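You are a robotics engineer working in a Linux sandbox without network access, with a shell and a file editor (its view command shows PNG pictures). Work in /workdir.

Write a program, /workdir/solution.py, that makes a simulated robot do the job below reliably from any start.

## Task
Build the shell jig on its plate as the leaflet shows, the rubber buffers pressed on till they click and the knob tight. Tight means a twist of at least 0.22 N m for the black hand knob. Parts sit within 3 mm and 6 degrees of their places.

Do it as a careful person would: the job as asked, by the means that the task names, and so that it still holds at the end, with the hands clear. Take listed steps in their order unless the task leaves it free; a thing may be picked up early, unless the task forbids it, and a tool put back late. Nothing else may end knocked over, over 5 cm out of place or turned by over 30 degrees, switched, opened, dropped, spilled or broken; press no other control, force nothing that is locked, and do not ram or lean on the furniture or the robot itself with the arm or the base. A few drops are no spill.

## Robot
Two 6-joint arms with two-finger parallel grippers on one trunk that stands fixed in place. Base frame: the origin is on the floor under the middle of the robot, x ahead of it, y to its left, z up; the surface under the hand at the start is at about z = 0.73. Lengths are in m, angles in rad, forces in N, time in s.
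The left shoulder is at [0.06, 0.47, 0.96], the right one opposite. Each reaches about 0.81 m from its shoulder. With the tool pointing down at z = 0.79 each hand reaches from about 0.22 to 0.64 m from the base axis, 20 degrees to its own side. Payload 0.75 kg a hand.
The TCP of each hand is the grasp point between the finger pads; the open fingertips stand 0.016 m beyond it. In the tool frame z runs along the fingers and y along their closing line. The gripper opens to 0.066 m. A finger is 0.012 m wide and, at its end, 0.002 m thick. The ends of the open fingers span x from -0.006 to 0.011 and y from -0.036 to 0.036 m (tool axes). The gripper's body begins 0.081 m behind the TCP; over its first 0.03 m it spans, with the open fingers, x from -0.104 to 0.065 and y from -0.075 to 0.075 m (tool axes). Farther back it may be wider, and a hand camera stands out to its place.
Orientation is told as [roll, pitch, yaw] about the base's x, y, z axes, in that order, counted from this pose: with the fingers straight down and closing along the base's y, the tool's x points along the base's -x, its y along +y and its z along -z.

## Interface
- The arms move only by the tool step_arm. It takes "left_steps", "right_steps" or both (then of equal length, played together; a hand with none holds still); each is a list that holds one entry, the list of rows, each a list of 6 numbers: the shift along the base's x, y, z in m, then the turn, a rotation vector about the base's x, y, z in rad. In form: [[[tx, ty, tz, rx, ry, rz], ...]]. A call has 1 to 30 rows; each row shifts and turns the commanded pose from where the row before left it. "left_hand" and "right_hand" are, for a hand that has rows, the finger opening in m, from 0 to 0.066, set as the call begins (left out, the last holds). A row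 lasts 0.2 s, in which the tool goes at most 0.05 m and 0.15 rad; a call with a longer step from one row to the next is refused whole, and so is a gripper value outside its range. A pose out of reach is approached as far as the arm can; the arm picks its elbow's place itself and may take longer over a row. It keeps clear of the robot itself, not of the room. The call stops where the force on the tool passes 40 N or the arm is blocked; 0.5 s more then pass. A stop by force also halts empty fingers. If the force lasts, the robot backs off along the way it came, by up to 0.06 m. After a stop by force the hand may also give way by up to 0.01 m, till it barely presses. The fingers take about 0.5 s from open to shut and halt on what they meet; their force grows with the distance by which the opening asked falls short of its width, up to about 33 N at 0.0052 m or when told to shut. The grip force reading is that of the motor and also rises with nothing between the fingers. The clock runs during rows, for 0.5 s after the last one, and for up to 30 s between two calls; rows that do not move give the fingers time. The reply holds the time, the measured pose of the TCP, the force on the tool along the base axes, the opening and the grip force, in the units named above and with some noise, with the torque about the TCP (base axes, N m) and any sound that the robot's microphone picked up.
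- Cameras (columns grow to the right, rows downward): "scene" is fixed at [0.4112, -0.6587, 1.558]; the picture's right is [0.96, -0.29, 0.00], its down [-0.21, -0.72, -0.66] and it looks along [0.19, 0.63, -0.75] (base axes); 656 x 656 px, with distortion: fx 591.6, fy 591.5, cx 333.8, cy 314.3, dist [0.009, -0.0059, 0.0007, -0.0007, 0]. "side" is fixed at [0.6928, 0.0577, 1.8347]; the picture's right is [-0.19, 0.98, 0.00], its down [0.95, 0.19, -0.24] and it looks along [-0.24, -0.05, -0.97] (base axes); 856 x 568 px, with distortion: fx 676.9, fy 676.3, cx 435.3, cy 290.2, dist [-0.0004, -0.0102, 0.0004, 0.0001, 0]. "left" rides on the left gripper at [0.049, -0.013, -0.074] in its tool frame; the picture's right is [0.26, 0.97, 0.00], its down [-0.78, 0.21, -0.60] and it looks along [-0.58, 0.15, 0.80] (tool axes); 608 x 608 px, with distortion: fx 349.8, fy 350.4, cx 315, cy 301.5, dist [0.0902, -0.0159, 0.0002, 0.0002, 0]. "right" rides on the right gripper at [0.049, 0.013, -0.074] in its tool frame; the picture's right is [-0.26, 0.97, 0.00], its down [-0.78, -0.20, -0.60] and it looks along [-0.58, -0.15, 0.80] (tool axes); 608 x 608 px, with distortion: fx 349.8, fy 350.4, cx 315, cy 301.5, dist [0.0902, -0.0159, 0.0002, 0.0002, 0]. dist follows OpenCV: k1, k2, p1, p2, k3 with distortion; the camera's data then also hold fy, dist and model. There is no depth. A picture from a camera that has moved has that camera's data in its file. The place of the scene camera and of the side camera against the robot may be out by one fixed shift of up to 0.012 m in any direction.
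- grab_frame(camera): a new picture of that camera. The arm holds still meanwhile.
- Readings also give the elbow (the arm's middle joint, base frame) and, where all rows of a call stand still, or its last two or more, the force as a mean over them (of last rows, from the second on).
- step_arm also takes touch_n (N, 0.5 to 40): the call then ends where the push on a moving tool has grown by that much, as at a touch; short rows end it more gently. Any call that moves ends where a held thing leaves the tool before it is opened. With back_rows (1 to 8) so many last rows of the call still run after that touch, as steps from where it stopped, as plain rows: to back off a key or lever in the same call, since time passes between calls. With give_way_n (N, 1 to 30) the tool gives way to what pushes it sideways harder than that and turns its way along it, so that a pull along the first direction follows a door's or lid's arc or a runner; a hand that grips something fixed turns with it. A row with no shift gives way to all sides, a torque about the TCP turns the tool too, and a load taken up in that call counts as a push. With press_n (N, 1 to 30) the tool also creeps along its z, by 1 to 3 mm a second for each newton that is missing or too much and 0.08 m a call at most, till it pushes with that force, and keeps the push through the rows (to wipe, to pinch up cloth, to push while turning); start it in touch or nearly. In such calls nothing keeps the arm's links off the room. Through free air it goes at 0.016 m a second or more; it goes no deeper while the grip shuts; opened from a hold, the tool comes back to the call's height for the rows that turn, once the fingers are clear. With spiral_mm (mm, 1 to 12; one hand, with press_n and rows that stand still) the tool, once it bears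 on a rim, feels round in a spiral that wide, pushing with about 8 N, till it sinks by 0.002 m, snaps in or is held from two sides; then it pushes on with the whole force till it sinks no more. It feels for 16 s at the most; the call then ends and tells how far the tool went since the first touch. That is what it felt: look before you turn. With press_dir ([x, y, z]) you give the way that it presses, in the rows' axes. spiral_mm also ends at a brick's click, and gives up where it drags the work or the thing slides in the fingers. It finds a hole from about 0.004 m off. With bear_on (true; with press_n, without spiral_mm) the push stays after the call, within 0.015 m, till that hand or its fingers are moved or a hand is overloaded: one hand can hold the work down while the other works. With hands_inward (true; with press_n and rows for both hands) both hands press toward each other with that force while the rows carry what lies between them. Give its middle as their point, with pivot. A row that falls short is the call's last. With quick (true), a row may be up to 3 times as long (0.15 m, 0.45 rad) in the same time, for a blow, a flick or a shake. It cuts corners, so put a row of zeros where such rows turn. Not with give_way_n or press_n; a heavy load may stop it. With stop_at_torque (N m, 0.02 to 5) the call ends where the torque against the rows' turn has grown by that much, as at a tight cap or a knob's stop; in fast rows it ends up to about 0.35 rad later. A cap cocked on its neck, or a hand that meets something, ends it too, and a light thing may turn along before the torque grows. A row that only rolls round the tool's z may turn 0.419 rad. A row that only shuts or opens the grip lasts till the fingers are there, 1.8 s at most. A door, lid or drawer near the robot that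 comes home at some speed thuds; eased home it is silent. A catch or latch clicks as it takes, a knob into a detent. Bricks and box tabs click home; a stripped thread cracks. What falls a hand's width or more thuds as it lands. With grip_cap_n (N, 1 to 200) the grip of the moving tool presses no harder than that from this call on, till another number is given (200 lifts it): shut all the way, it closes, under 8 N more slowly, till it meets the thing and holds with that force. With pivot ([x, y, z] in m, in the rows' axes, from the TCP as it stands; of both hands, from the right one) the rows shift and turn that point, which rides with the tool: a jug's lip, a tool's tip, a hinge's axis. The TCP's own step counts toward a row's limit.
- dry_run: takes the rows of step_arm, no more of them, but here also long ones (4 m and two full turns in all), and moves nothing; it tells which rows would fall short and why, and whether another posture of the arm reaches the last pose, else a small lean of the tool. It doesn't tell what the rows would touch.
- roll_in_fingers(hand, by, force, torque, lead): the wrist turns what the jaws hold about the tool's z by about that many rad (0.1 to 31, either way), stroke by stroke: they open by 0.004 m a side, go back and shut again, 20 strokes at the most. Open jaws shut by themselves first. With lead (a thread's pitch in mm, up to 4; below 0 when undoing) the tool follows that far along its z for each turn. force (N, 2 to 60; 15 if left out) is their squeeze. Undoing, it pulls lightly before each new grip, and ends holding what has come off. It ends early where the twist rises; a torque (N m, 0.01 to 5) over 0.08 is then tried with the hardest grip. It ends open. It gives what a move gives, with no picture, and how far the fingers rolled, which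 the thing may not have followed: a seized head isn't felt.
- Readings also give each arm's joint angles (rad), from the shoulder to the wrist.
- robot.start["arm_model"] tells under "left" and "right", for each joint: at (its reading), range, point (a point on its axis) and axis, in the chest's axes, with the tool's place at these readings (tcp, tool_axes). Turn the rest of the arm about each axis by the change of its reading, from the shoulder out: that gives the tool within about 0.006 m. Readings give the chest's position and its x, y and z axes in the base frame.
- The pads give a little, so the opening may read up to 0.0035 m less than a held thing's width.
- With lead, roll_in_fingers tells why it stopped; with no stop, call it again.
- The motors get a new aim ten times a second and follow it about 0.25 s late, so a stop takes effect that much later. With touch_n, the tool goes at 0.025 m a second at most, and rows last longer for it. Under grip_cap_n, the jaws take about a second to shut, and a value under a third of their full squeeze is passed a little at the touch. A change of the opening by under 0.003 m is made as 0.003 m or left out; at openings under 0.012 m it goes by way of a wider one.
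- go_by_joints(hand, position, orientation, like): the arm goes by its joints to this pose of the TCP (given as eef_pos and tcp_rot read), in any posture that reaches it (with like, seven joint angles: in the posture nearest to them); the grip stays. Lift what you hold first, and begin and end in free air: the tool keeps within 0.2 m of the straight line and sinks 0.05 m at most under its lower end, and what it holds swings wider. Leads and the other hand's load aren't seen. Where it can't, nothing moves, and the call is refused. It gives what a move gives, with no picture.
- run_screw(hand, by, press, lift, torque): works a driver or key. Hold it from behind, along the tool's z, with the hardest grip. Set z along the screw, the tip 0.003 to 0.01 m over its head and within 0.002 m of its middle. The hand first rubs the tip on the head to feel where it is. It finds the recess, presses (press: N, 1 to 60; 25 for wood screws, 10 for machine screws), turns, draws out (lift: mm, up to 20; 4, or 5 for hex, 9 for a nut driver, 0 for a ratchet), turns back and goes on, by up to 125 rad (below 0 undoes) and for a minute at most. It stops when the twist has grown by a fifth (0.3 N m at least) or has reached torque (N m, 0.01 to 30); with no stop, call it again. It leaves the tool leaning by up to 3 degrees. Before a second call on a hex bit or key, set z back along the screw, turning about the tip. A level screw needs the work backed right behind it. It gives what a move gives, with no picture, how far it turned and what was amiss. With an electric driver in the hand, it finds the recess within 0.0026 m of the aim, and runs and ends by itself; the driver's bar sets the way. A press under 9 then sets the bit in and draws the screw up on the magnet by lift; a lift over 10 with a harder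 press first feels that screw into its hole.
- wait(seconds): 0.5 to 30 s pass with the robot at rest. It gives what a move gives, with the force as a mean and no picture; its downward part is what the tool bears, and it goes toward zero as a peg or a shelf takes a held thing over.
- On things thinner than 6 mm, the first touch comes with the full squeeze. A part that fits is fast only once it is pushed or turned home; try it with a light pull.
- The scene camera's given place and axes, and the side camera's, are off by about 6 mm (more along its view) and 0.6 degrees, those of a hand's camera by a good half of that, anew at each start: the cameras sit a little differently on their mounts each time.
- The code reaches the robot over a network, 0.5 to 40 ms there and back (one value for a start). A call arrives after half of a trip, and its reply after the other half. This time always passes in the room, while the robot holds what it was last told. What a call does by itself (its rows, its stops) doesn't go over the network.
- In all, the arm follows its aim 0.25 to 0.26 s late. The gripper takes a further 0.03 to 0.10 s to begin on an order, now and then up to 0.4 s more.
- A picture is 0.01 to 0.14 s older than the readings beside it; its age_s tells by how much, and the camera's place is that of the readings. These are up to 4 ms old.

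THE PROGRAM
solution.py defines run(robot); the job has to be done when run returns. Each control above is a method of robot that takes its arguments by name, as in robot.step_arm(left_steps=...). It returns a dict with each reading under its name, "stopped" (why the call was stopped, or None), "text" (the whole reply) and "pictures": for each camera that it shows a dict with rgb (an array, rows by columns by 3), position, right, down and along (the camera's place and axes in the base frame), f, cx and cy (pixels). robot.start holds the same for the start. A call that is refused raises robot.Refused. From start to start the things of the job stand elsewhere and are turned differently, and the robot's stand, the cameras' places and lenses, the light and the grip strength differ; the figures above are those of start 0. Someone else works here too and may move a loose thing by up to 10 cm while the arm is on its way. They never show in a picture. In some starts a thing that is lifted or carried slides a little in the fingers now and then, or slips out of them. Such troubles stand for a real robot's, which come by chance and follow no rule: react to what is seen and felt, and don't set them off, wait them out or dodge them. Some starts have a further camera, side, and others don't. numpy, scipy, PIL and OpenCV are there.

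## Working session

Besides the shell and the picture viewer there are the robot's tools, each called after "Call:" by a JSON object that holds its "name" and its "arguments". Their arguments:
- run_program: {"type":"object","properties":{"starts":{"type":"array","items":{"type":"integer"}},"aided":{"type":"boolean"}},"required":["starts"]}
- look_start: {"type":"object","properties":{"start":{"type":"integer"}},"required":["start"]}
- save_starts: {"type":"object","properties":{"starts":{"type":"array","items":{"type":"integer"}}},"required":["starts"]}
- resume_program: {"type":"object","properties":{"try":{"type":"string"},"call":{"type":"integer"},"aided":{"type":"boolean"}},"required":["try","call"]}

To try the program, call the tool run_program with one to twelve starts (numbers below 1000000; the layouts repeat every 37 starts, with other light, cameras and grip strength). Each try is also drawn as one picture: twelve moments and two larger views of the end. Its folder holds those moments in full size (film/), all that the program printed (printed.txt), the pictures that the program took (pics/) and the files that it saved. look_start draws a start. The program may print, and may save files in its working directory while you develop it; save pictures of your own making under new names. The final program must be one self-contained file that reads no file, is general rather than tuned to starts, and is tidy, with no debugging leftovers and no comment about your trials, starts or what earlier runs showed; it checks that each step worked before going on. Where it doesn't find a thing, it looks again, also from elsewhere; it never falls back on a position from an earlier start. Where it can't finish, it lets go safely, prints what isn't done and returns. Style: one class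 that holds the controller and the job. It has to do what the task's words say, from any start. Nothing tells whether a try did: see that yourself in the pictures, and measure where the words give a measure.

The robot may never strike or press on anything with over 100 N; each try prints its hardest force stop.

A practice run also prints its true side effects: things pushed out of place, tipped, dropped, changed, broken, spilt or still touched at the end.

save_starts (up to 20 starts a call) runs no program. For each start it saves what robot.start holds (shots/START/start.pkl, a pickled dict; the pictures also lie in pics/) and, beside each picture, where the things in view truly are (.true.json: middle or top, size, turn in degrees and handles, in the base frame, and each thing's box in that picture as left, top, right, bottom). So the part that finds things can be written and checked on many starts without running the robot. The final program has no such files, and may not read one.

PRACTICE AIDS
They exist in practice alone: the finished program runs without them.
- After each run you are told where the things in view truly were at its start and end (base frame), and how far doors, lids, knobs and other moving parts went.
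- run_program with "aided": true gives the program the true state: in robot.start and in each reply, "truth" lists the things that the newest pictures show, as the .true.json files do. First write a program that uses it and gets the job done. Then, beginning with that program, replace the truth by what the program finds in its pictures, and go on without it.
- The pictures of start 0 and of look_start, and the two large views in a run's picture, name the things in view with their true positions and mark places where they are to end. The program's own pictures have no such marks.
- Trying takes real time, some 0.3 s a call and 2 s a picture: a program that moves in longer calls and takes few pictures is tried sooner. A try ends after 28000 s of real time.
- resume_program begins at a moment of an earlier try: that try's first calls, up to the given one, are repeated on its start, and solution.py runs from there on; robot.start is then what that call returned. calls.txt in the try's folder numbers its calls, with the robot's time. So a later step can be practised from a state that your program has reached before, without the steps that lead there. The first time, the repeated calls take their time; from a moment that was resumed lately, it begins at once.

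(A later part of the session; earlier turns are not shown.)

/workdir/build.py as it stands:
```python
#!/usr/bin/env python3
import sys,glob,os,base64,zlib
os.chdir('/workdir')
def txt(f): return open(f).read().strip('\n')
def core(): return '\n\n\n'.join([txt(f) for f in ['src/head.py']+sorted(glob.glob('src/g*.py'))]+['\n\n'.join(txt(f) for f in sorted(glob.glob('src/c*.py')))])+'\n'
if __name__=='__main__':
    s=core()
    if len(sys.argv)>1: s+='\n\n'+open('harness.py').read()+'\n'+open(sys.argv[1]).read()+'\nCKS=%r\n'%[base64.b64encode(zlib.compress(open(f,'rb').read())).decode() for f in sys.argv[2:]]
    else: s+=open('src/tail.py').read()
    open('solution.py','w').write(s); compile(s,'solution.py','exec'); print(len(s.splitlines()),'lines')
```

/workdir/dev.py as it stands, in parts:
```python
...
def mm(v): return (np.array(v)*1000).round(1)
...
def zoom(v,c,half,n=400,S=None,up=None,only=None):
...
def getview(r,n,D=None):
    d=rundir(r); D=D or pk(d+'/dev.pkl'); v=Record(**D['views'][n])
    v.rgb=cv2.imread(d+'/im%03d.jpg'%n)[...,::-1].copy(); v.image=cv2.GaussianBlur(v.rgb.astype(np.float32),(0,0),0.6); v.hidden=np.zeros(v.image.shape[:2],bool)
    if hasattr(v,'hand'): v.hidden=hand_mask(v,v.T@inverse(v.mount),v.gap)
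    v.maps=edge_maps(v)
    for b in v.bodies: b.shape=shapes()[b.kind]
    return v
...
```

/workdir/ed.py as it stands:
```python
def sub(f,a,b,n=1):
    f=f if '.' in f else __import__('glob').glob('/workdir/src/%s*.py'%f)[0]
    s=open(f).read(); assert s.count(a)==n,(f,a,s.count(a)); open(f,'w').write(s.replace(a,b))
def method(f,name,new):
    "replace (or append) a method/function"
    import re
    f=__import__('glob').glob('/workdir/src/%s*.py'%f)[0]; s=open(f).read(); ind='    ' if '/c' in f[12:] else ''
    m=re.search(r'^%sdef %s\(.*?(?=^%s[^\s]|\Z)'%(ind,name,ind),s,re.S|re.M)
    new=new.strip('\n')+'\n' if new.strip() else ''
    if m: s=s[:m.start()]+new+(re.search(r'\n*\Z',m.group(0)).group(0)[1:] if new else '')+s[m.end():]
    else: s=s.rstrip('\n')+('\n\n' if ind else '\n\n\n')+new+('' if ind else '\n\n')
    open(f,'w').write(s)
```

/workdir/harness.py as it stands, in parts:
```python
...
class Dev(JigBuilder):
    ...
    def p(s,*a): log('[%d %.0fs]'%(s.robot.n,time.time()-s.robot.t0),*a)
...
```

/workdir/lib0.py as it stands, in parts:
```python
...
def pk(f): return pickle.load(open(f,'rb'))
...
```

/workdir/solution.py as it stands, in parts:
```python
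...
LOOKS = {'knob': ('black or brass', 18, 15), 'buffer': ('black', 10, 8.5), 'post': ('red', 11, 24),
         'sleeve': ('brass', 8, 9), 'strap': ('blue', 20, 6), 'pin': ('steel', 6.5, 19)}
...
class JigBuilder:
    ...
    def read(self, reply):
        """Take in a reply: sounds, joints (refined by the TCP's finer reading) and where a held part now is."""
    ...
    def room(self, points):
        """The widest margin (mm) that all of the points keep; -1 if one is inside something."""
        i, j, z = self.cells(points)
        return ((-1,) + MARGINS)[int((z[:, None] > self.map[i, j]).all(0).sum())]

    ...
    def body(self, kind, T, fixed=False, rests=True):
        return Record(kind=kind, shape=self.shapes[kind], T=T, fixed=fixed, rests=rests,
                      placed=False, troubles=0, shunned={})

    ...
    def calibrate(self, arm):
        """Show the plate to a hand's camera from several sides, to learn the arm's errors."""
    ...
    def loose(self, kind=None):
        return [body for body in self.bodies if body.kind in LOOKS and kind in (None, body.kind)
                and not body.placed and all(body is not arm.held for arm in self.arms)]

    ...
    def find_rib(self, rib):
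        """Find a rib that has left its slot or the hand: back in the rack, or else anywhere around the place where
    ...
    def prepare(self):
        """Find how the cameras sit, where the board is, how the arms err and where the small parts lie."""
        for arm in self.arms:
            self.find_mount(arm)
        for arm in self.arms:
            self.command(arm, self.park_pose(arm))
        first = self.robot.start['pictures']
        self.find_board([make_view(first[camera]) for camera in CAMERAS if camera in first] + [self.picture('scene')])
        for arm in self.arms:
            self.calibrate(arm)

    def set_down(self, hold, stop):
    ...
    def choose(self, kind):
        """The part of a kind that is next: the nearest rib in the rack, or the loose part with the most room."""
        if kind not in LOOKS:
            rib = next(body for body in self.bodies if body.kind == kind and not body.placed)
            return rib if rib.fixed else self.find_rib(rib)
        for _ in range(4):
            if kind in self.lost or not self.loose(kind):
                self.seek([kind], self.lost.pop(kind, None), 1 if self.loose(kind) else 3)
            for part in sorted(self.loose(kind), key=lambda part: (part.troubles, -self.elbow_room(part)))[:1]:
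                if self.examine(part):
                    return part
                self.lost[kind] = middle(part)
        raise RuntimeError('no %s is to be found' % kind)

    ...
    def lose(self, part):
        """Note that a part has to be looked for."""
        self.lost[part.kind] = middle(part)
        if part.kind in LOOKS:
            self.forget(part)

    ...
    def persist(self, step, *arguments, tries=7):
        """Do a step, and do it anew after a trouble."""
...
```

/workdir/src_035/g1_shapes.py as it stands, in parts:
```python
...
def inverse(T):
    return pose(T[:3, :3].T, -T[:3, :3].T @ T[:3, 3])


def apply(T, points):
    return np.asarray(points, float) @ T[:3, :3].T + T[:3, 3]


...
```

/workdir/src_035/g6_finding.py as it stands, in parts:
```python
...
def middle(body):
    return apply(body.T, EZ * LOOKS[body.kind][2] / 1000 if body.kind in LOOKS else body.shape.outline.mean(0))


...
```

```bash
cd /workdir; for s in 335 357 363; do echo "=== $s"; grep -B12 -A14 TROUBLE runs/035_start$s/log.txt | grep -v "arrive [12] " | cut -c1-170; done
```

```text
=== 335
[80 441s]     push 1.25 moved [-1.3 1.4 1.0 0.1 0.1 -0.1] F [-1.0, 0.8, 4.9] gap 0.0114
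[81 444s]     push 2.5 moved [7.5 3.1 2.3 0.1 2.4 -2.0] F [-7.3, 4.3, 4.3] gap 0.0114
[81 444s]   lower to 5.0 True calls 3 off [-9.6 6.7 6.3 0.7 -0.6 0.6]
[83 450s]     push 2.5 moved [0.9 2.9 -1.2 -0.2 0.1 -0.1] F [-5.3, 4.7, 7.6] gap 0.0114
[84 454s]     push 5 moved [2.8 4.1 -2.5 -0.8 0.2 -0.3] F [-12.0, 7.1, 11.4] gap 0.0114
[84 454s]   lower to -1.0 False calls 3 off [-12.4 15.6 3.8 -0.1 -1.1 6.6]
[88 462s] look left im 26 score 0.73 corr [-1.9 -0.8 1.4 -0.5 -0.2 -0.0]
[88 462s]   follow True [-56.9 1.4 1.9 -0.1 -5.0 6.9] long rib [24.0 -1.6 81.8] tilt 3 
[91 471s] look left im 27 score 0.78 corr [-0.1 -0.2 -0.8 -0.2 -0.4 0.6]
[91 474s]   follow True [-57.4 0.7 1.6 -0.3 -4.6 7.5] long rib [23.7 -1.1 82.3] tilt 3 
[93 483s] look left im 28 score 0.70 corr [-0.3 -0.1 -0.5 -0.1 0.1 0.5]
[93 490s]   follow True [-56.5 0.2 1.3 -0.1 -4.7 7.3] long rib [23.9 -1.3 82.1] tilt 3 
[93 490s] !!! TROUBLE the long rib is not in its place ['fill', 'fill', 'sits', 'sits']
[95 494s] recovered
[95 494s] === PLACE 0 long rib
[97 499s] look left im 29 score 0.75 corr [0.2 -0.1 0.6 0.5 0.5 -0.1]
[97 512s]   follow True [-55.7 4.7 -0.4 -0.1 -4.6 6.4] long rib [24.2 -1.3 81.2] tilt 3 
[97 522s] PLAN 5s long rib [24.2 -1.3 81.2] tilt 3 
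     take left cost 2.8 pad [-18.0 0.0 84.0] rel 25 lean 28 skew -0 cam under open 24 q [-0.54  0.84  1.02 -0.43  1.03  1.12] 
     put  left cost 2.7 pad [-18.0 0.0 84.0] rel 25 lean 25 skew 0 cam under open 24 q [-0.56  0.86  0.98 -0.36  1.06  1.07] at [24.0 -0.0 14.7] tilt 0
[100 536s] look left im 30 score 0.73 corr [-0.2 -0.9 1.9 -0.6 -0.3 -0.5]
[100 537s]   follow True [0.3 -3.9 1.9 -0.0 -0.8 0.2] long rib [24.0 -2.1 81.5] tilt 3 
[104 548s] picked long rib gap 0.0114
[106 552s] look left im 31 score 0.69 corr [1.0 -1.4 1.4 -0.2 -0.5 -0.1]
[106 556s]   held 0.73 grip [4.2 -0.7 -0.2 0.6 0.1 -0.9] long rib [24.0 -1.1 106.9] tilt 0 
--
[242 1283s]   follow True [0.5 -0.2 -2.6 0.1 -0.2 -0.1] buffer [-142.7 -10.5 8.3] tilt 0 
[247 1296s] picked buffer gap 0.0186
[249 1307s] look right im 50 score 0.65 corr [-2.6 0.6 -2.7 0.5 0.3 0.2]
[249 1308s]   held 0.65 grip [-60.3 -14.6 0.2 1.2 -0.0 -2.9] buffer [60.4 -65.9 121.4] tilt 17 
[249 1308s]   peg moved [0.1 -0.1 0.1]
[252 1318s]   arrive 3 to [-0.6 2.2 -1.8 -0.3 0.5 -1.3]
[255 1329s]     push 1.25 moved [-2.1 2.0 -1.5 0.4 -1.0 -1.7] F [-11.8, -11.4, 4.9] gap 0.0184
[255 1329s]   lower to 0.0 True calls 2 off [63.8 -47.5 10.2 4.7 -2.5 1.1]
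[257 1335s] look right im 51 score 0.62 corr [-0.2 -0.5 -0.1 0.3 0.3 0.1]
[257 1336s]   held 0.20 grip [0.0 0.0 0.0 0.0 0.0 0.0] buffer [64.3 -66.1 121.4] tilt 18 
[258 1338s] !!! TROUBLE the buffer is not to be seen in the hand ['fill', 'fill', 'bring', 'insert', 'perch', 'enter', 'observe', 'observe']
[261 1350s] look right im 52 score 0.73 corr [-0.2 0.5 -1.1 -0.2 -0.4 -0.2]
[261 1352s]   held 0.21 grip [0.0 0.0 0.0 0.0 0.0 0.0] buffer [-146.3 -10.8 28.0] tilt 0 
[267 1367s] recovered
[267 1367s] === PLACE 5 buffer
[267 1367s] seek ['buffer']
[270 1380s] look left im 53 score 0.68 corr [-1.2 0.1 0.2 0.0 -0.2 0.8]
[270 1397s] sought; missing []
      buffer [4.1 -291.6 8.5] tilt 0 0.72
      buffer [-67.8 -248.4 8.5] tilt 0 0.73
      buffer [61.1 -307.6 8.1] tilt 180 0.58
      buffer [-137.1 -175.9 8.5] tilt 0 0.74
      buffer [-171.7 -137.2 8.5] tilt 0 0.73
      buffer [-150.1 -16.3 8.5] tilt 0 0.71
[272 1407s] look left im 54 score 0.68 corr [-1.5 0.2 0.3 -0.4 -0.5 0.4]
--
[317 1786s] look right im 61 score 0.72 corr [0.1 0.1 0.2 0.0 0.1 -0.0]
[317 1786s]   held 0.64 grip [-2.1 -9.4 1.0 -1.0 -0.1 -0.1] buffer [-140.4 -9.4 24.7] tilt 0 
[319 1796s]   lower to -1.0 True calls 1 off [0.4 -4.0 1.4 2.4 2.7 1.0]
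[323 1808s] look right im 62 score 0.69 corr [1.0 0.5 -0.7 -0.1 0.3 -0.0]
[323 1808s]   follow True [0.5 -0.3 -1.6 -0.4 0.8 -0.1] buffer [-137.9 -6.3 8.4] tilt 0 
[323 1816s] PLAN 7s buffer [-137.9 -6.3 8.4] tilt 0 
     take left cost 4.0 pad [1.3 0.0 14.7] rel 30 lean 30 skew 0 cam under open 32 q [-1.11  0.74  1.57  0.76  0.77 -1.86] 
     put  left cost 5.2 pad [1.3 0.0 14.7] rel 30 lean 30 skew 0 cam under open 32 q [-0.77  0.86  0.89  0.42  0.96 -0.91] perch at [56.5 -0.5 115.7] tilt 0
[327 1844s] look left im 63 score 0.69 corr [-0.5 0.2 -1.1 -0.0 -0.4 0.8]
[327 1844s]   follow False [0.0 0.0 0.0 0.0 0.0 0.0] buffer [-137.9 -6.3 8.4] tilt 0 
[327 1844s] picked buffer gap 0.0324
[327 1844s] !!! TROUBLE the buffer is no longer where it was ['fill', 'fill', 'bring', 'carry', 'pick', 'pick']
[329 1849s] recovered
[329 1849s] === PLACE 6 buffer
[333 1870s] look right im 64 score 0.70 corr [-0.2 0.9 -0.5 -0.9 -0.6 0.5]
[333 1877s] examine True buffer [3.9 -291.6 8.5] tilt 0 rests True 
[333 1982s] PLAN 89s buffer [3.9 -291.6 8.5] tilt 0 
     take right cost 2.4 pad [0.0 0.0 10.0] rel 36 lean 36 skew 0 cam under open 32 q [ 0.69  0.77  1.57 -0.85  0.74  1.8 ] 
     put  right cost 3.9 pad [0.0 0.0 10.0] rel 36 lean 36 skew 0 cam under open 32 q [1.08 1.13 0.81 0.01 0.57 0.07] at [-140.0 70.0 0.0] tilt 0
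[336 2022s] look right im 65 score 0.79 corr [-0.2 0.8 0.1 -0.5 -0.1 0.1]
[336 2022s]   follow True [-0.3 -0.4 0.4 0.9 -0.1 -0.2] buffer [4.8 -291.7 8.2] tilt 0 
[339 2030s]   arrive 3 to [-4.5 0.9 3.5 0.2 0.4 0.2]
[343 2045s] picked buffer gap 0.0166
[346 2069s] look right im 66 score 0.62 corr [0.4 0.0 0.2 0.1 -0.3 -0.0]
[346 2069s]   held 0.71 grip [-1.9 -6.0 1.2 -0.1 -0.1 0.1] buffer [-141.8 70.1 28.6] tilt 0 
--
[621 3809s]   lower to 36.3 True calls 0 off [-1.2 -0.5 0.8 0.5 -0.2 -1.5]
[623 3823s]   lower to -1.0 True calls 2 off [2.5 -8.0 4.8 0.4 -0.1 0.8]
[627 3834s] look right im 112 score 0.64 corr [-0.3 -0.9 -1.7 0.0 0.1 0.1]
[627 3834s]   follow True [-14.3 22.6 18.8 1.5 0.2 -1.5] sleeve [1.7 -158.0 22.2] tilt 2 
[627 3834s]   sits True [1.5 -1.5 26.7]
[627 3834s] CHECKPOINT p12
[627 3834s] === PLACE 13 pin
[632 3858s] look left im 113 score 0.56 corr [0.9 0.7 0.2 -0.3 1.4 -0.7]
[634 3874s] look left im 114 score 0.55 corr [-0.2 1.0 1.0 1.0 0.3 0.2]
[636 3891s] look left im 115 score 0.67 corr [-1.5 2.1 0.2 0.1 1.3 -0.5]
[636 3897s] examine True pin [81.1 -18.7 21.7] tilt 90 rests True 
[636 3900s] !!! TROUBLE there is no way to get at the pin ['fill', 'fill', 'bring', 'carry', 'next_move', 'next_move']
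[638 3908s] recovered
[638 3908s] === PLACE 13 pin
[643 3928s] look right im 116 score 0.60 corr [0.5 -1.6 -1.3 0.1 0.1 -1.1]
[643 3936s] examine True pin [-121.6 -210.5 18.8] tilt 0 rests True 
[643 3939s] PLAN 1s pin [-121.6 -210.5 18.8] tilt 0 
     take right cost 1.1 pad [0.0 0.0 19.0] rel 12 lean 12 skew 0 cam under open 26 q [ 0.76  0.59  1.73  0.08  0.61 -0.08] 
     put  right cost 1.5 pad [0.0 0.0 19.0] rel 12 lean 12 skew 0 cam under open 26 q [ 0.63  0.9   1.1   0.12  0.94 -0.28] at [0.0 -186.3 4.7] tilt 0
[646 3959s] look right im 117 score 0.67 corr [0.4 0.0 -0.5 -0.3 -0.2 -0.1]
[646 3959s]   follow True [0.1 0.2 1.2 -0.1 0.1 -0.1] pin [-121.7 -210.4 18.8] tilt 0 
[650 3971s] picked pin gap 0.0126
[652 3980s] look right im 118 score 0.70 corr [-0.1 -0.1 -1.5 0.4 0.1 0.1]
[652 3980s]   held 0.72 grip [-1.2 14.2 0.1 -1.6 -0.3 0.8] pin [0.9 -184.4 55.3] tilt 1 
=== 357
[315 2274s]   lower to 5.0 False calls 3 off [-19.6 0.0 -24.7 2.0 -0.6 6.1]
[317 2282s] look left im 60 score 0.70 corr [-0.2 -0.7 1.0 0.3 0.2 -0.3]
[317 2283s]   held 0.58 grip [-2.0 120.6 0.4 1.8 -0.2 0.6] buffer [61.2 62.0 127.2] tilt 7 
[317 2283s]   peg moved [0.1 -0.1 0.3]
[322 2321s]     push 1.25 moved [-1.9 2.1 -12.2 0.3 0.4 -1.0] F [-3.8, 3.8, 5.7] gap 0.0185
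[323 2331s]     push 2.5 moved [-8.2 0.2 -3.2 0.4 0.9 -1.4] F [0.2, 0.1, 7.3] gap 0.0185
[323 2331s]   lower to 5.0 False calls 3 off [-15.7 -20.8 -16.5 5.1 0.2 3.2]
[325 2345s]     push 3.0 moved [-7.3 -1.8 -5.9 0.9 0.9 -2.3] F [7.5, -5.5, 10.1] gap 0.0185
[325 2345s]   lower to 5.0 True calls 2 off [-29.0 -20.1 -26.4 5.8 -0.2 0.5]
[327 2353s] look left im 61 score 0.64 corr [0.4 -2.0 1.0 -0.0 0.2 -0.5]
[327 2354s]   held 0.12 grip [0.0 0.0 0.0 0.0 0.0 0.0] buffer [65.7 61.9 120.1] tilt 2 
[328 2358s] !!! TROUBLE the buffer is not to be seen in the hand ['fill', 'fill', 'bring', 'insert', 'put', 'enter', 'observe', 'observe']
[331 2379s] look left im 62 score 0.79 corr [-0.6 -0.2 0.1 -0.1 0.2 0.1]
[331 2380s]   held 0.12 grip [0.0 0.0 0.0 0.0 0.0 0.0] buffer [-143.5 -36.3 26.2] tilt 1 
[338 2407s] recovered
[338 2407s] === PLACE 7 buffer
[338 2407s] seek ['buffer']
[341 2419s] look left im 63 score 0.65 corr [0.7 -0.3 0.6 -0.9 0.3 0.2]
[341 2435s] sought; missing []
      buffer [-130.5 -395.4 8.5] tilt 0 0.74
      buffer [-94.2 -391.7 8.5] tilt 0 0.74
      buffer [79.8 -396.7 8.4] tilt 0 0.72
      buffer [-140.9 -26.9 8.5] tilt 0 0.78
[343 2450s] look left im 64 score 0.67 corr [0.1 -0.3 1.5 -0.2 -0.6 -0.3]
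[343 2463s] examine True buffer [-140.7 -27.6 8.5] tilt 0 rests True 
[343 2483s] PLAN 13s buffer [-140.7 -27.6 8.5] tilt 0 
=== 363
      buffer [72.1 -358.4 8.5] tilt 0 0.60
[45 238s] look left im 20 score 0.75 corr [-0.7 0.5 1.6 -0.8 0.1 -1.1]
[45 246s] examine True sleeve [160.9 -9.6 -3.6] tilt 90 rests True 
[45 362s] PLAN 70s sleeve [160.9 -9.6 -3.6] tilt 90 
     take left cost 13.8 pad [0.0 0.0 12.0] rel 132 lean 42 skew -0 cam under open 25 q [-0.8   1.14  0.89  0.62  0.51 -0.83] 
     put  left cost 4.6 pad [0.0 0.0 12.0] rel 132 lean 42 skew -0 cam under open 30 q [-1.14  0.96  1.23 -0.75  0.41  1.07] at [-140.0 -161.0 9.0] tilt 90
[48 385s] look left im 21 score 0.86 corr [-0.6 -0.3 0.4 -0.2 0.0 -0.2]
[48 385s]   follow True [-0.0 -0.4 -2.2 0.3 0.9 -0.5] sleeve [161.3 -8.7 -4.1] tilt 90 
   STOPPED 53 stopped in row 6 (left hand): the held thing left the tool; the commanded pose is now the measured one
[54 396s] picked sleeve gap 0.0
[54 396s] !!! TROUBLE the left arm was stopped: stopped in row 6 (left hand): the held thing left the tool; the commanded pose is now the measured one ['carry', 'pick', '
[59 401s] recovered
[59 401s] seek ['sleeve']
[62 407s] look left im 22 score 0.80 corr [-0.5 0.7 0.6 0.2 -0.3 -0.5]
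[62 407s] sought; missing []
      sleeve [164.0 -13.7 -3.1] tilt 90 0.74
[64 412s] look left im 23 score 0.81 corr [-0.5 0.1 1.1 0.0 -0.0 -0.5]
[64 414s] examine True sleeve [164.4 -12.9 -3.7] tilt 90 rests True 
[64 451s] PLAN 26s sleeve [164.4 -12.9 -3.7] tilt 90 
     take left cost 6.7 pad [0.0 0.0 10.0] rel 132 lean 42 skew -0 cam under open 30 q [-0.79  1.15  0.88  0.58  0.51 -0.78] 
     put  left cost 4.3 pad [0.0 0.0 10.0] rel 132 lean 42 skew 0 cam under open 30 q [-1.14  0.95  1.24 -0.77  0.41  1.09] at [-140.0 -161.0 9.0] tilt 90
[67 474s] look left im 24 score 0.86 corr [0.1 -0.1 -0.4 -0.3 0.0 -0.0]
[67 475s]   follow True [-0.2 -0.4 0.8 1.4 0.2 -0.8] sleeve [165.8 -12.7 -4.5] tilt 90 
```

View /workdir/runs/035_start366/film.png

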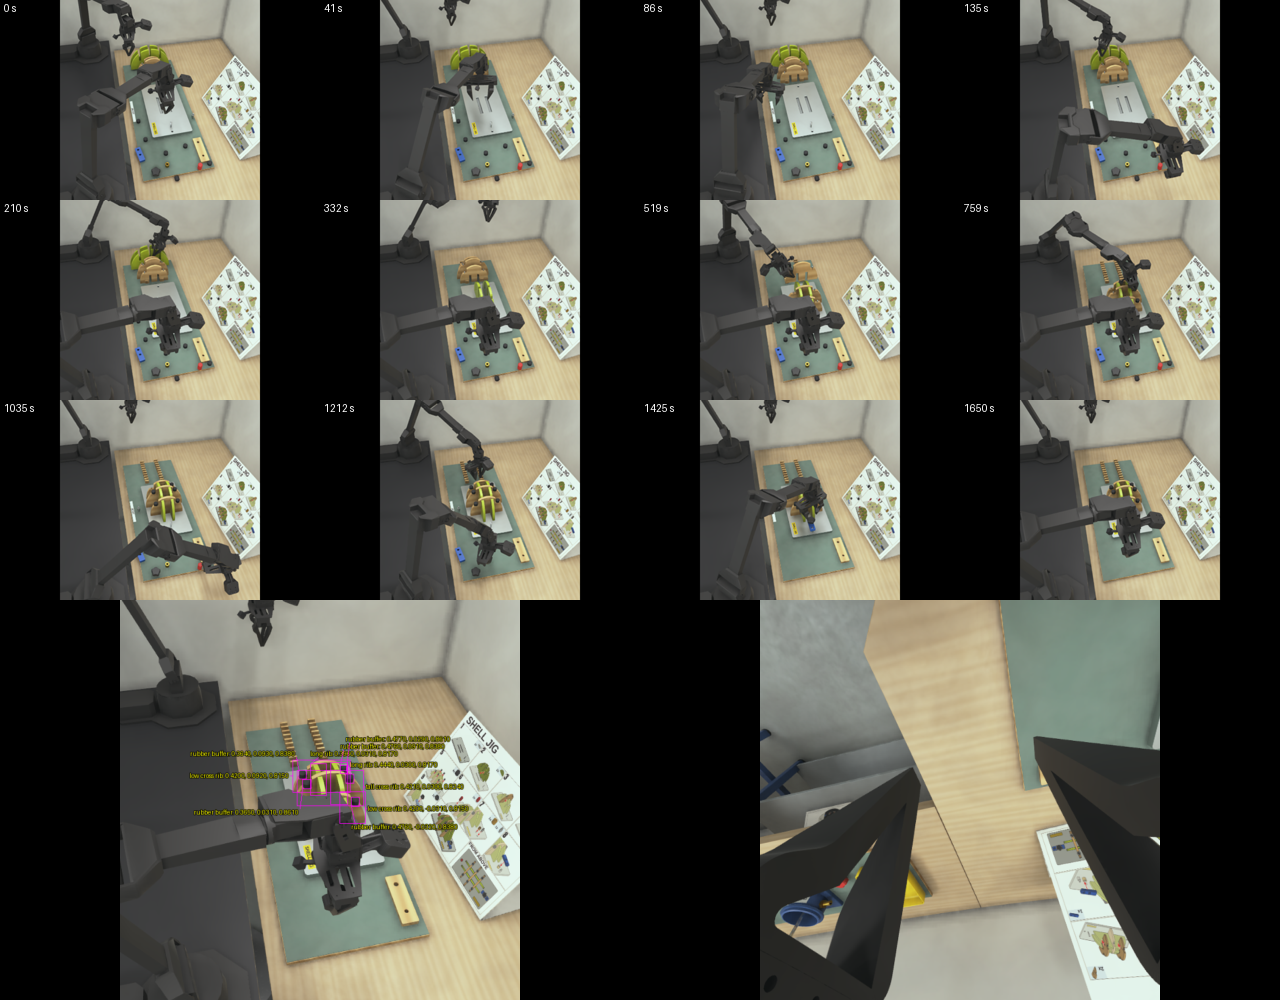

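```bash
cd /workdir && cat > t.py <<'EOF'
from dev import *
d='/workdir/runs/035_start335'; D=pk(d+'/dev.pkl')
first=None
for k,x in enumerate(D['views']):
    pins=[b for b in x.get('bodies',[]) if b.kind=='pin']
    if len(pins)>1 and first is None: first=k
    if len(pins)>1 and (k==first or 113<=k<=117): print(k,x['cam'],[(mm(apply(inverse(x['bodies'][0].T),middle(Record(kind='pin',T=p.T)))).tolist(),round(p.score,2),round(p.contrast,2),round(p.fill,2),round(p.shown,2)) for p in pins])
ims=[]
for k in (first,113,114,115):
    v=getview(d,k,D); p=[b for b in v.bodies if b.kind=='pin' and apply(inverse(v.bodies[0].T),middle(b))[0]>0][0]
    ims.append(np.vstack([zoom(v,middle(p),0.06,400),zoom(v,middle(p),0.06,400,v.bodies,only=[p])]))
cv2.imwrite('v/a.png',np.hstack(ims)[...,::-1])
d='/workdir/runs/035_start366'
EOF
python3 t.py; grep -c "SOUND.*snap" runs/035_start*/log.txt runs/034_start*/log.txt
```

```text
29 left [([-121.9, -210.3, 18.9], np.float64(0.67), np.float64(0.66), np.float64(0.67), np.float64(1.0)), ([81.1, -18.7, 21.7], np.float64(0.5), np.float64(0.61), np.float64(0.69), np.float64(0.83))]
113 left [([-121.8, -210.9, 18.6], np.float64(0.67), np.float64(0.66), np.float64(0.67), np.float64(1.0)), ([81.1, -18.7, 21.7], np.float64(0.5), np.float64(0.61), np.float64(0.69), np.float64(0.83))]
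114 left [([-121.8, -210.9, 18.6], np.float64(0.67), np.float64(0.66), np.float64(0.67), np.float64(1.0)), ([81.1, -18.7, 21.7], np.float64(0.5), np.float64(0.61), np.float64(0.69), np.float64(0.83))]
115 left [([-121.8, -210.9, 18.6], np.float64(0.67), np.float64(0.66), np.float64(0.67), np.float64(1.0)), ([81.1, -18.7, 21.7], np.float64(0.5), np.float64(0.61), np.float64(0.69), np.float64(0.83))]
116 right [([81.1, -18.7, 21.7], np.float64(0.5), np.float64(0.61), np.float64(0.69), np.float64(0.83)), ([-121.6, -210.5, 18.8], np.float64(0.67), np.float64(0.66), np.float64(0.67), np.float64(1.0))]
117 right [([81.1, -18.7, 21.7], np.float64(0.5), np.float64(0.61), np.float64(0.69), np.float64(0.83)), ([-121.8, -210.4, 18.8], np.float64(0.67), np.float64(0.66), np.float64(0.67), np.float64(1.0))]
runs/035_start335/log.txt:6
runs/035_start342/log.txt:6
runs/035_start344/log.txt:6
runs/035_start347/log.txt:6
runs/035_start357/log.txt:6
runs/035_start360/log.txt:6
runs/035_start363/log.txt:6
runs/035_start366/log.txt:6
runs/034_start267/log.txt:6
runs/034_start280/log.txt:6
runs/034_start285/log.txt:6
runs/034_start302/log.txt:6
runs/034_start308/log.txt:6
runs/034_start312/log.txt:6
runs/034_start315/log.txt:6
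runs/034_start318/log.txt:6
```

View /workdir/v/a.png

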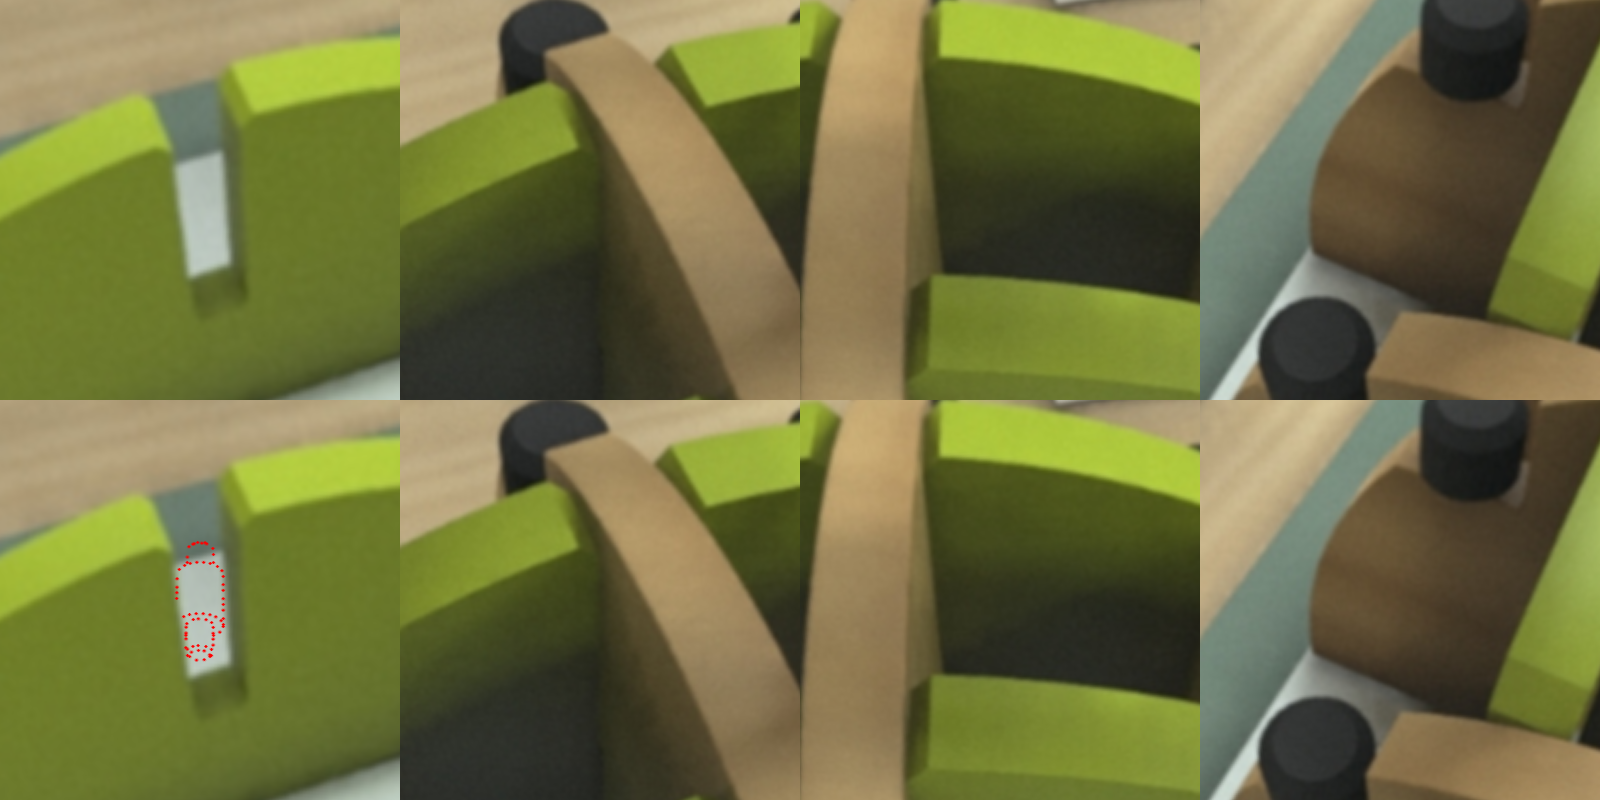

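```bash
cd /workdir && python3 - <<'EOF'
from ed import *
sub('c8','''        """The part of a kind that is next: the nearest rib in the rack, or the loose part with the most room."""
        if kind not in LOOKS:
            rib = next(body for body in self.bodies if body.kind == kind and not body.placed)
            return rib if rib.fixed else self.find_rib(rib)
''','''        """The part of a kind that is next: the nearest rib in the rack, or the loose part with the most room.
        A part that gives trouble again and again may have been mistaken, and is sought anew."""
        if kind not in LOOKS:
            rib = next(body for body in self.bodies if body.kind == kind and not body.placed)
            return rib if rib.fixed else self.find_rib(rib)
        for part in self.loose(kind):
            if part.troubles > 2:
                self.lose(part)
''')
sub('c8','''            self.calibrate(arm)
''','''            self.persist(self.calibrate, arm, tries=3)
''')
EOF
python3 lint.py | grep -v "'self'"; ./build.py && rm -rf src_036 && cp -r src src_036 && cp solution.py final_036.py && grep -n "#" solution.py | cut -c1-150; grep -n "open(\|pickle\|truth\|print(" solution.py; grep -c "^class " solution.py; tail -5 solution.py
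```

```text
no doc: ['__init__']
2091 lines
2090 lines
18:# ---------------------------------------------------------------- small geometry
73:# ---------------------------------------------------------------- shapes (drawn in mm)
161:# ---------------------------------------------------------------- pictures
350:# ---------------------------------------------------------------- the arms
358:# What is unknown of an arm: where its joints read zero, how they sag, where its base and its hand sit,
359:# and a small rest that changes from move to move.
431:# A joint sags under the weight that it carries, and trails its aim by its friction (rad, rad per N m).
462:# ---------------------------------------------------------------- the kit (mm)
463:# The board's frame lies on the mat under the middle of the jig; a part's lies in the middle of its foot.
566:# ---------------------------------------------------------------- the hand (mm, tool frame)
568:# Cuts through a finger: z, x from and to, and y from and to, counted outward from its pad.
619:# The height map: its corner and size in the board's frame, how far the hands may go ahead and to the
620:# left, and the margins that it tells apart (mm).
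626:# ---------------------------------------------------------------- how the small parts look
627:# For each kind: its colour, the radius of its patch of that colour, the height of its middle (mm).
732:# How far a part may be from a first guess and from where it was last seen, as a twist about its middle:
733:# one that rests on a level face (True), and one that leans (False). And how far one may be that sits in its place.
741:# The play of a cross rib in the jig, that of a rib that has slid back into the rack, and that of a fallen one.
752:# ---------------------------------------------------------------- how the parts are held
756:# Heights at which the pads may meet a small part (mm), the best one first.
760:# How far a part may sit from where it was taken, and how far if it has slid, as a twist about the pads.
845:# ---------------------------------------------------------------- the leaflet
849:# The twists (N m) that tell a knob that is down and one that is tight, with room for the wrist's friction.
851:# By how much the fingers may be opened wider than a part, and what speaks against that and against a tight margin (mm).
854:# What a stop on the mat is worth in such terms, and where on the board no part should be left while the jig grows.
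911:    # ------------------------------------------------------------ moving
1044:    # ------------------------------------------------------------ keeping clear
1172:    # ------------------------------------------------------------ looking
1282:    # ------------------------------------------------------------ finding the small parts
1478:    # ------------------------------------------------------------ choosing grips
1642:    # ------------------------------------------------------------ taking and setting
1815:    # ------------------------------------------------------------ the knob
1885:    # ------------------------------------------------------------ the job
2026:    # ------------------------------------------------------------ troubles
2066:                print('Trouble:', trouble)
2081:            print('Gave up:', trouble)
2086:        print('Not done: ' + ', '.join(left) if left else 'The jig is built and its knob is tight.')
1
        print('Not done: ' + ', '.join(left) if left else 'The jig is built and its knob is tight.')


def run(robot):
    JigBuilder(robot).build()
```

```bash
cd /workdir && sed -n 1,75p solution.py; cat src/g3_arm.py
```

```text
"""Builds the shell jig on its plate with two soft arms.

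Every part has a model of its edges. Laid on the pictures of the hands' cameras, the models tell where the parts
are, how they sit in the fingers, and how far the hands are from where the motors read them. Grips and ways are
chosen on a height map of the table. Each step is checked, and done anew after a trouble.
"""
from contextlib import suppress
from itertools import product
from types import SimpleNamespace as Record

import cv2
import numpy as np
from scipy import ndimage
from scipy.spatial import cKDTree
from scipy.spatial.transform import Rotation


# ---------------------------------------------------------------- small geometry
EX, EY, EZ = np.eye(3)
STILL = np.eye(4)


def turn(vector):
    """Rotation matrix of a rotation vector."""
    return cv2.Rodrigues(np.asarray(vector, float))[0]


def turn_between(new, old):
    """Rotation vector that takes the axes `old` to the axes `new`."""
    return Rotation.from_matrix(new @ old.T).as_rotvec()


def changed(record, **fields):
    """A copy of a record with some fields set anew."""
    return Record(**{**vars(record), **fields})


def unit(v):
    return v / np.maximum(np.linalg.norm(v, axis=-1, keepdims=True), 1e-12)


def wrap(angle):
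    return (angle + np.pi) % (2 * np.pi) - np.pi


def pose(R=None, p=(0, 0, 0)):
    T = np.eye(4)
    T[:3, 3] = p
    if R is not None:
        T[:3, :3] = R
    return T


def inverse(T):
    return pose(T[:3, :3].T, -T[:3, :3].T @ T[:3, 3])


def apply(T, points):
    return np.asarray(points, float) @ T[:3, :3].T + T[:3, 3]


def nudged(T, twist, about=None):
    """T turned by twist[:3] about a point (its origin by default) and shifted by twist[3:]."""
    about = T[:3, 3] if about is None else about
    R = turn(twist[:3])
    return pose(R @ T[:3, :3], about + R @ (T[:3, 3] - about) + twist[3:])


def twist_between(new, old):
    return np.r_[turn_between(new[:3, :3], old[:3, :3]), new[:3, 3] - old[:3, 3]]


# ---------------------------------------------------------------- shapes (drawn in mm)
def ring(outline, z):
    return np.c_[np.asarray(outline, float), np.full(len(outline), float(z))]
# ---------------------------------------------------------------- the arms
SHOULDER = {'left': np.array([0.06, 0.47, 0.96]), 'right': np.array([0.06, -0.47, 0.96])}
MIRROR = {'left': np.array([-1, 1, 1, -1, 1, -1]), 'right': np.ones(6)}
AXES = np.array([EZ, EY, EY, EZ, EY, EZ])
LINKS = np.array([(0, 0, 0), (0, 0, 0), (0.0595, 0, 0.3), (0, 0, 0.3), (0, 0, 0), (0, 0, 0)])
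UPPER_ARM, FOREARM, WRIST_TO_TCP = np.linalg.norm(LINKS[2]), LINKS[3, 2], 0.1997
PAD, TIP, TIP_SIZE = np.array([(2.7, 0, 12), (2.7, 0, 17), (5, 1.75, 0)]) / 1000

# What is unknown of an arm: where its joints read zero, how they sag, where its base and its hand sit,
# and a small rest that changes from move to move.
ZERO, SAG, BASE, TOOL, REST = np.s_[:6], np.s_[6:12], np.s_[12:15], np.s_[15:21], np.s_[21:]
ERROR_SPREAD = np.r_[0.025, 0.02, 0.02, [0.05] * 3, 0, [0.002] * 2, [0.008] * 3, [0.012] * 3, [0.008] * 3, [0.001] * 3,
                     [0.001] * 3, [0.0005] * 3]


def chain(side, q):
    """The TCP's pose, and each joint's axis and place, at the joint angles q."""
    R, p, axes, places = np.eye(3), SHOULDER[side], [], []
    for angle, axis, link in zip(q, AXES, LINKS):
        p = p + R @ link
        R = R @ turn(axis * angle)
        axes.append(R @ axis)
        places.append(p)
    return pose(R, p + WRIST_TO_TCP * R[:, 2]), np.array(axes), np.array(places)


def joints_for(side, T):
    """Joint angles that bring the TCP to T (one pose or many), or as near as the stretched arm gets."""
    x, y, z = (T[..., :3, 3] - WRIST_TO_TCP * T[..., :3, 2] - SHOULDER[side]).T
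    far = (x * x + y * y + z * z - UPPER_ARM ** 2 - FOREARM ** 2) / (2 * UPPER_ARM * FOREARM)
    bend, kink = np.arccos(np.clip(far, -1, 1)), np.arctan2(LINKS[2, 0], LINKS[2, 2])
    waist = np.arctan2(y, x)
    lift = np.arctan2(np.hypot(x, y), z) - np.arctan2(FOREARM * np.sin(bend), UPPER_ARM + FOREARM * np.cos(bend))
    forearm = Rotation.from_euler('ZY', np.array([waist, lift + bend]).T).as_matrix()
    R = np.einsum('...ki,...kj->ij...', forearm, T[..., :3, :3])
    return np.array([waist, lift - kink, bend + kink, np.arctan2(R[1, 2], R[0, 2]),
                     np.arccos(np.clip(R[2, 2], -1, 1)), np.arctan2(R[2, 1], -R[2, 0])]).T


def torques(side, q, point, force):
    """The joint torques that push with a force at a point."""
    _, axes, places = chain(side, q)
    return np.cross(axes, point - places) @ force


def weight_torques(side, q, load=0.0):
    """The joint torques that carry the arm and a load (kg) in its hand."""
    T, axes, places = chain(side, q)
    masses = ((places[1:3].mean(0), 0.8, 2), (places[2:4].mean(0), 0.75, 3),
              (apply(T, (-0.025, 0, -0.11)), 0.75, 6), (apply(T, (0, 0, 0.05)), load, 6))
    return sum(9.81 * mass * np.cross(axes, at - places)[:, 2] * (np.arange(6) < borne_by)
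               for at, mass, borne_by in masses)


def true_hand(side, q, error, load=0.0):
    """Where the hand truly is when the joints read q."""
    T = chain(side, q + error[ZERO] - error[SAG] * weight_torques(side, q, load))[0]
    T = T @ nudged(np.eye(4), error[TOOL] + error[REST])
    return pose(T[:3, :3], T[:3, 3] + error[BASE])


def joints_to_read(side, T, error, load=0.0):
    """What the joints read when the hand truly is at T."""
    T = pose(T[:3, :3], T[:3, 3] - error[BASE]) @ inverse(nudged(np.eye(4), error[TOOL] + error[REST]))
    q = joints_for(side, T) - error[ZERO]
    return q + error[SAG] * weight_torques(side, q, load)


def error_slopes(side, q, error, load, about):
    """How the hand turns about a point and shifts with each of the arm's errors."""
    T, axes, places = chain(side, q + error[ZERO])
    about = about - error[BASE]
    joints = np.c_[axes, np.cross(axes, about - places)]
    own = T[:3, :3].T
    tool = np.r_[np.c_[own, np.cross(own, about - T[:3, 3])], np.c_[0 * own, own]]
    return np.r_[joints, -joints * weight_torques(side, q, load)[:, None], np.eye(6)[3:], tool, tool].T


LOWEST = np.array([-1.9, -1.6, 0.36, -2.7, 0.25, -2.85])
HIGHEST = np.array([1.9, 1.2, 2.75, 2.7, 2.05, 2.85])
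STIFFNESS = np.array([45, 125, 100, 20, 55, 15])
# A joint sags under the weight that it carries, and trails its aim by its friction (rad, rad per N m).
DROOP = np.array([0, 0.0029, 0.0023, 0.011, 0.005, 0.02])
FRICTION = np.array([0.0028, 0.0045, 0.007, 0.003, 0.003, 0.003])
LOAD_FRICTION = np.array([0, 0.0015, 0, 0, 0, 0])


def usual_lag(side, q, way, load):
    own, carried = weight_torques(side, q), weight_torques(side, q, load)
    return way * (FRICTION + LOAD_FRICTION * np.abs(carried)) + DROOP * own + (carried - own) / STIFFNESS


def tool_axes(heading, lean, roll=0.0):
    """Fingers down, leaning toward a heading, and rolled about their length."""
    return turn(EZ * heading) @ turn(-EY * lean) @ np.diag([-1.0, 1, -1]) @ turn(EZ * roll)


def heading_to(side, point):
    return np.arctan2(*(point - SHOULDER[side])[1::-1])


def shifted(T, by):
    return pose(T[:3, :3], T[:3, 3] + by)


def between(start, end, step):
    """Poses along the straight way from start (left out) to end."""
    twist = twist_between(end, start)
    count = int(np.ceil(max(np.linalg.norm(twist[3:]), 0.2 * np.linalg.norm(twist[:3]), 1e-9) / step))
    return [nudged(start, twist * k / count) for k in range(1, count + 1)]
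```

```bash
cd /workdir && cmp solution.py final_036.py && wc -l solution.py && python3 -c "import ast;ast.parse(open('solution.py').read())" && sed -n 1,60p solution.py
```

```text
2090 solution.py
"""Builds the shell jig on its plate with two soft arms.

Every part has a model of its edges. Laid on the pictures of the hands' cameras, the models tell where the parts
are, how they sit in the fingers, and how far the hands are from where the motors read them. Grips and ways are
chosen on a height map of the table. Each step is checked, and done anew after a trouble.
"""
from contextlib import suppress
from itertools import product
from types import SimpleNamespace as Record

import cv2
import numpy as np
from scipy import ndimage
from scipy.spatial import cKDTree
from scipy.spatial.transform import Rotation


# ---------------------------------------------------------------- small geometry
EX, EY, EZ = np.eye(3)
STILL = np.eye(4)


def turn(vector):
    """Rotation matrix of a rotation vector."""
    return cv2.Rodrigues(np.asarray(vector, float))[0]


def turn_between(new, old):
    """Rotation vector that takes the axes `old` to the axes `new`."""
    return Rotation.from_matrix(new @ old.T).as_rotvec()


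def changed(record, **fields):
    """A copy of a record with some fields set anew."""
    return Record(**{**vars(record), **fields})


def unit(v):
    return v / np.maximum(np.linalg.norm(v, axis=-1, keepdims=True), 1e-12)


def wrap(angle):
    return (angle + np.pi) % (2 * np.pi) - np.pi


def pose(R=None, p=(0, 0, 0)):
    T = np.eye(4)
    T[:3, 3] = p
    if R is not None:
        T[:3, :3] = R
    return T


def inverse(T):
    return pose(T[:3, :3].T, -T[:3, :3].T @ T[:3, 3])


def apply(T, points):
    return np.asarray(points, float) @ T[:3, :3].T + T[:3, 3]
```

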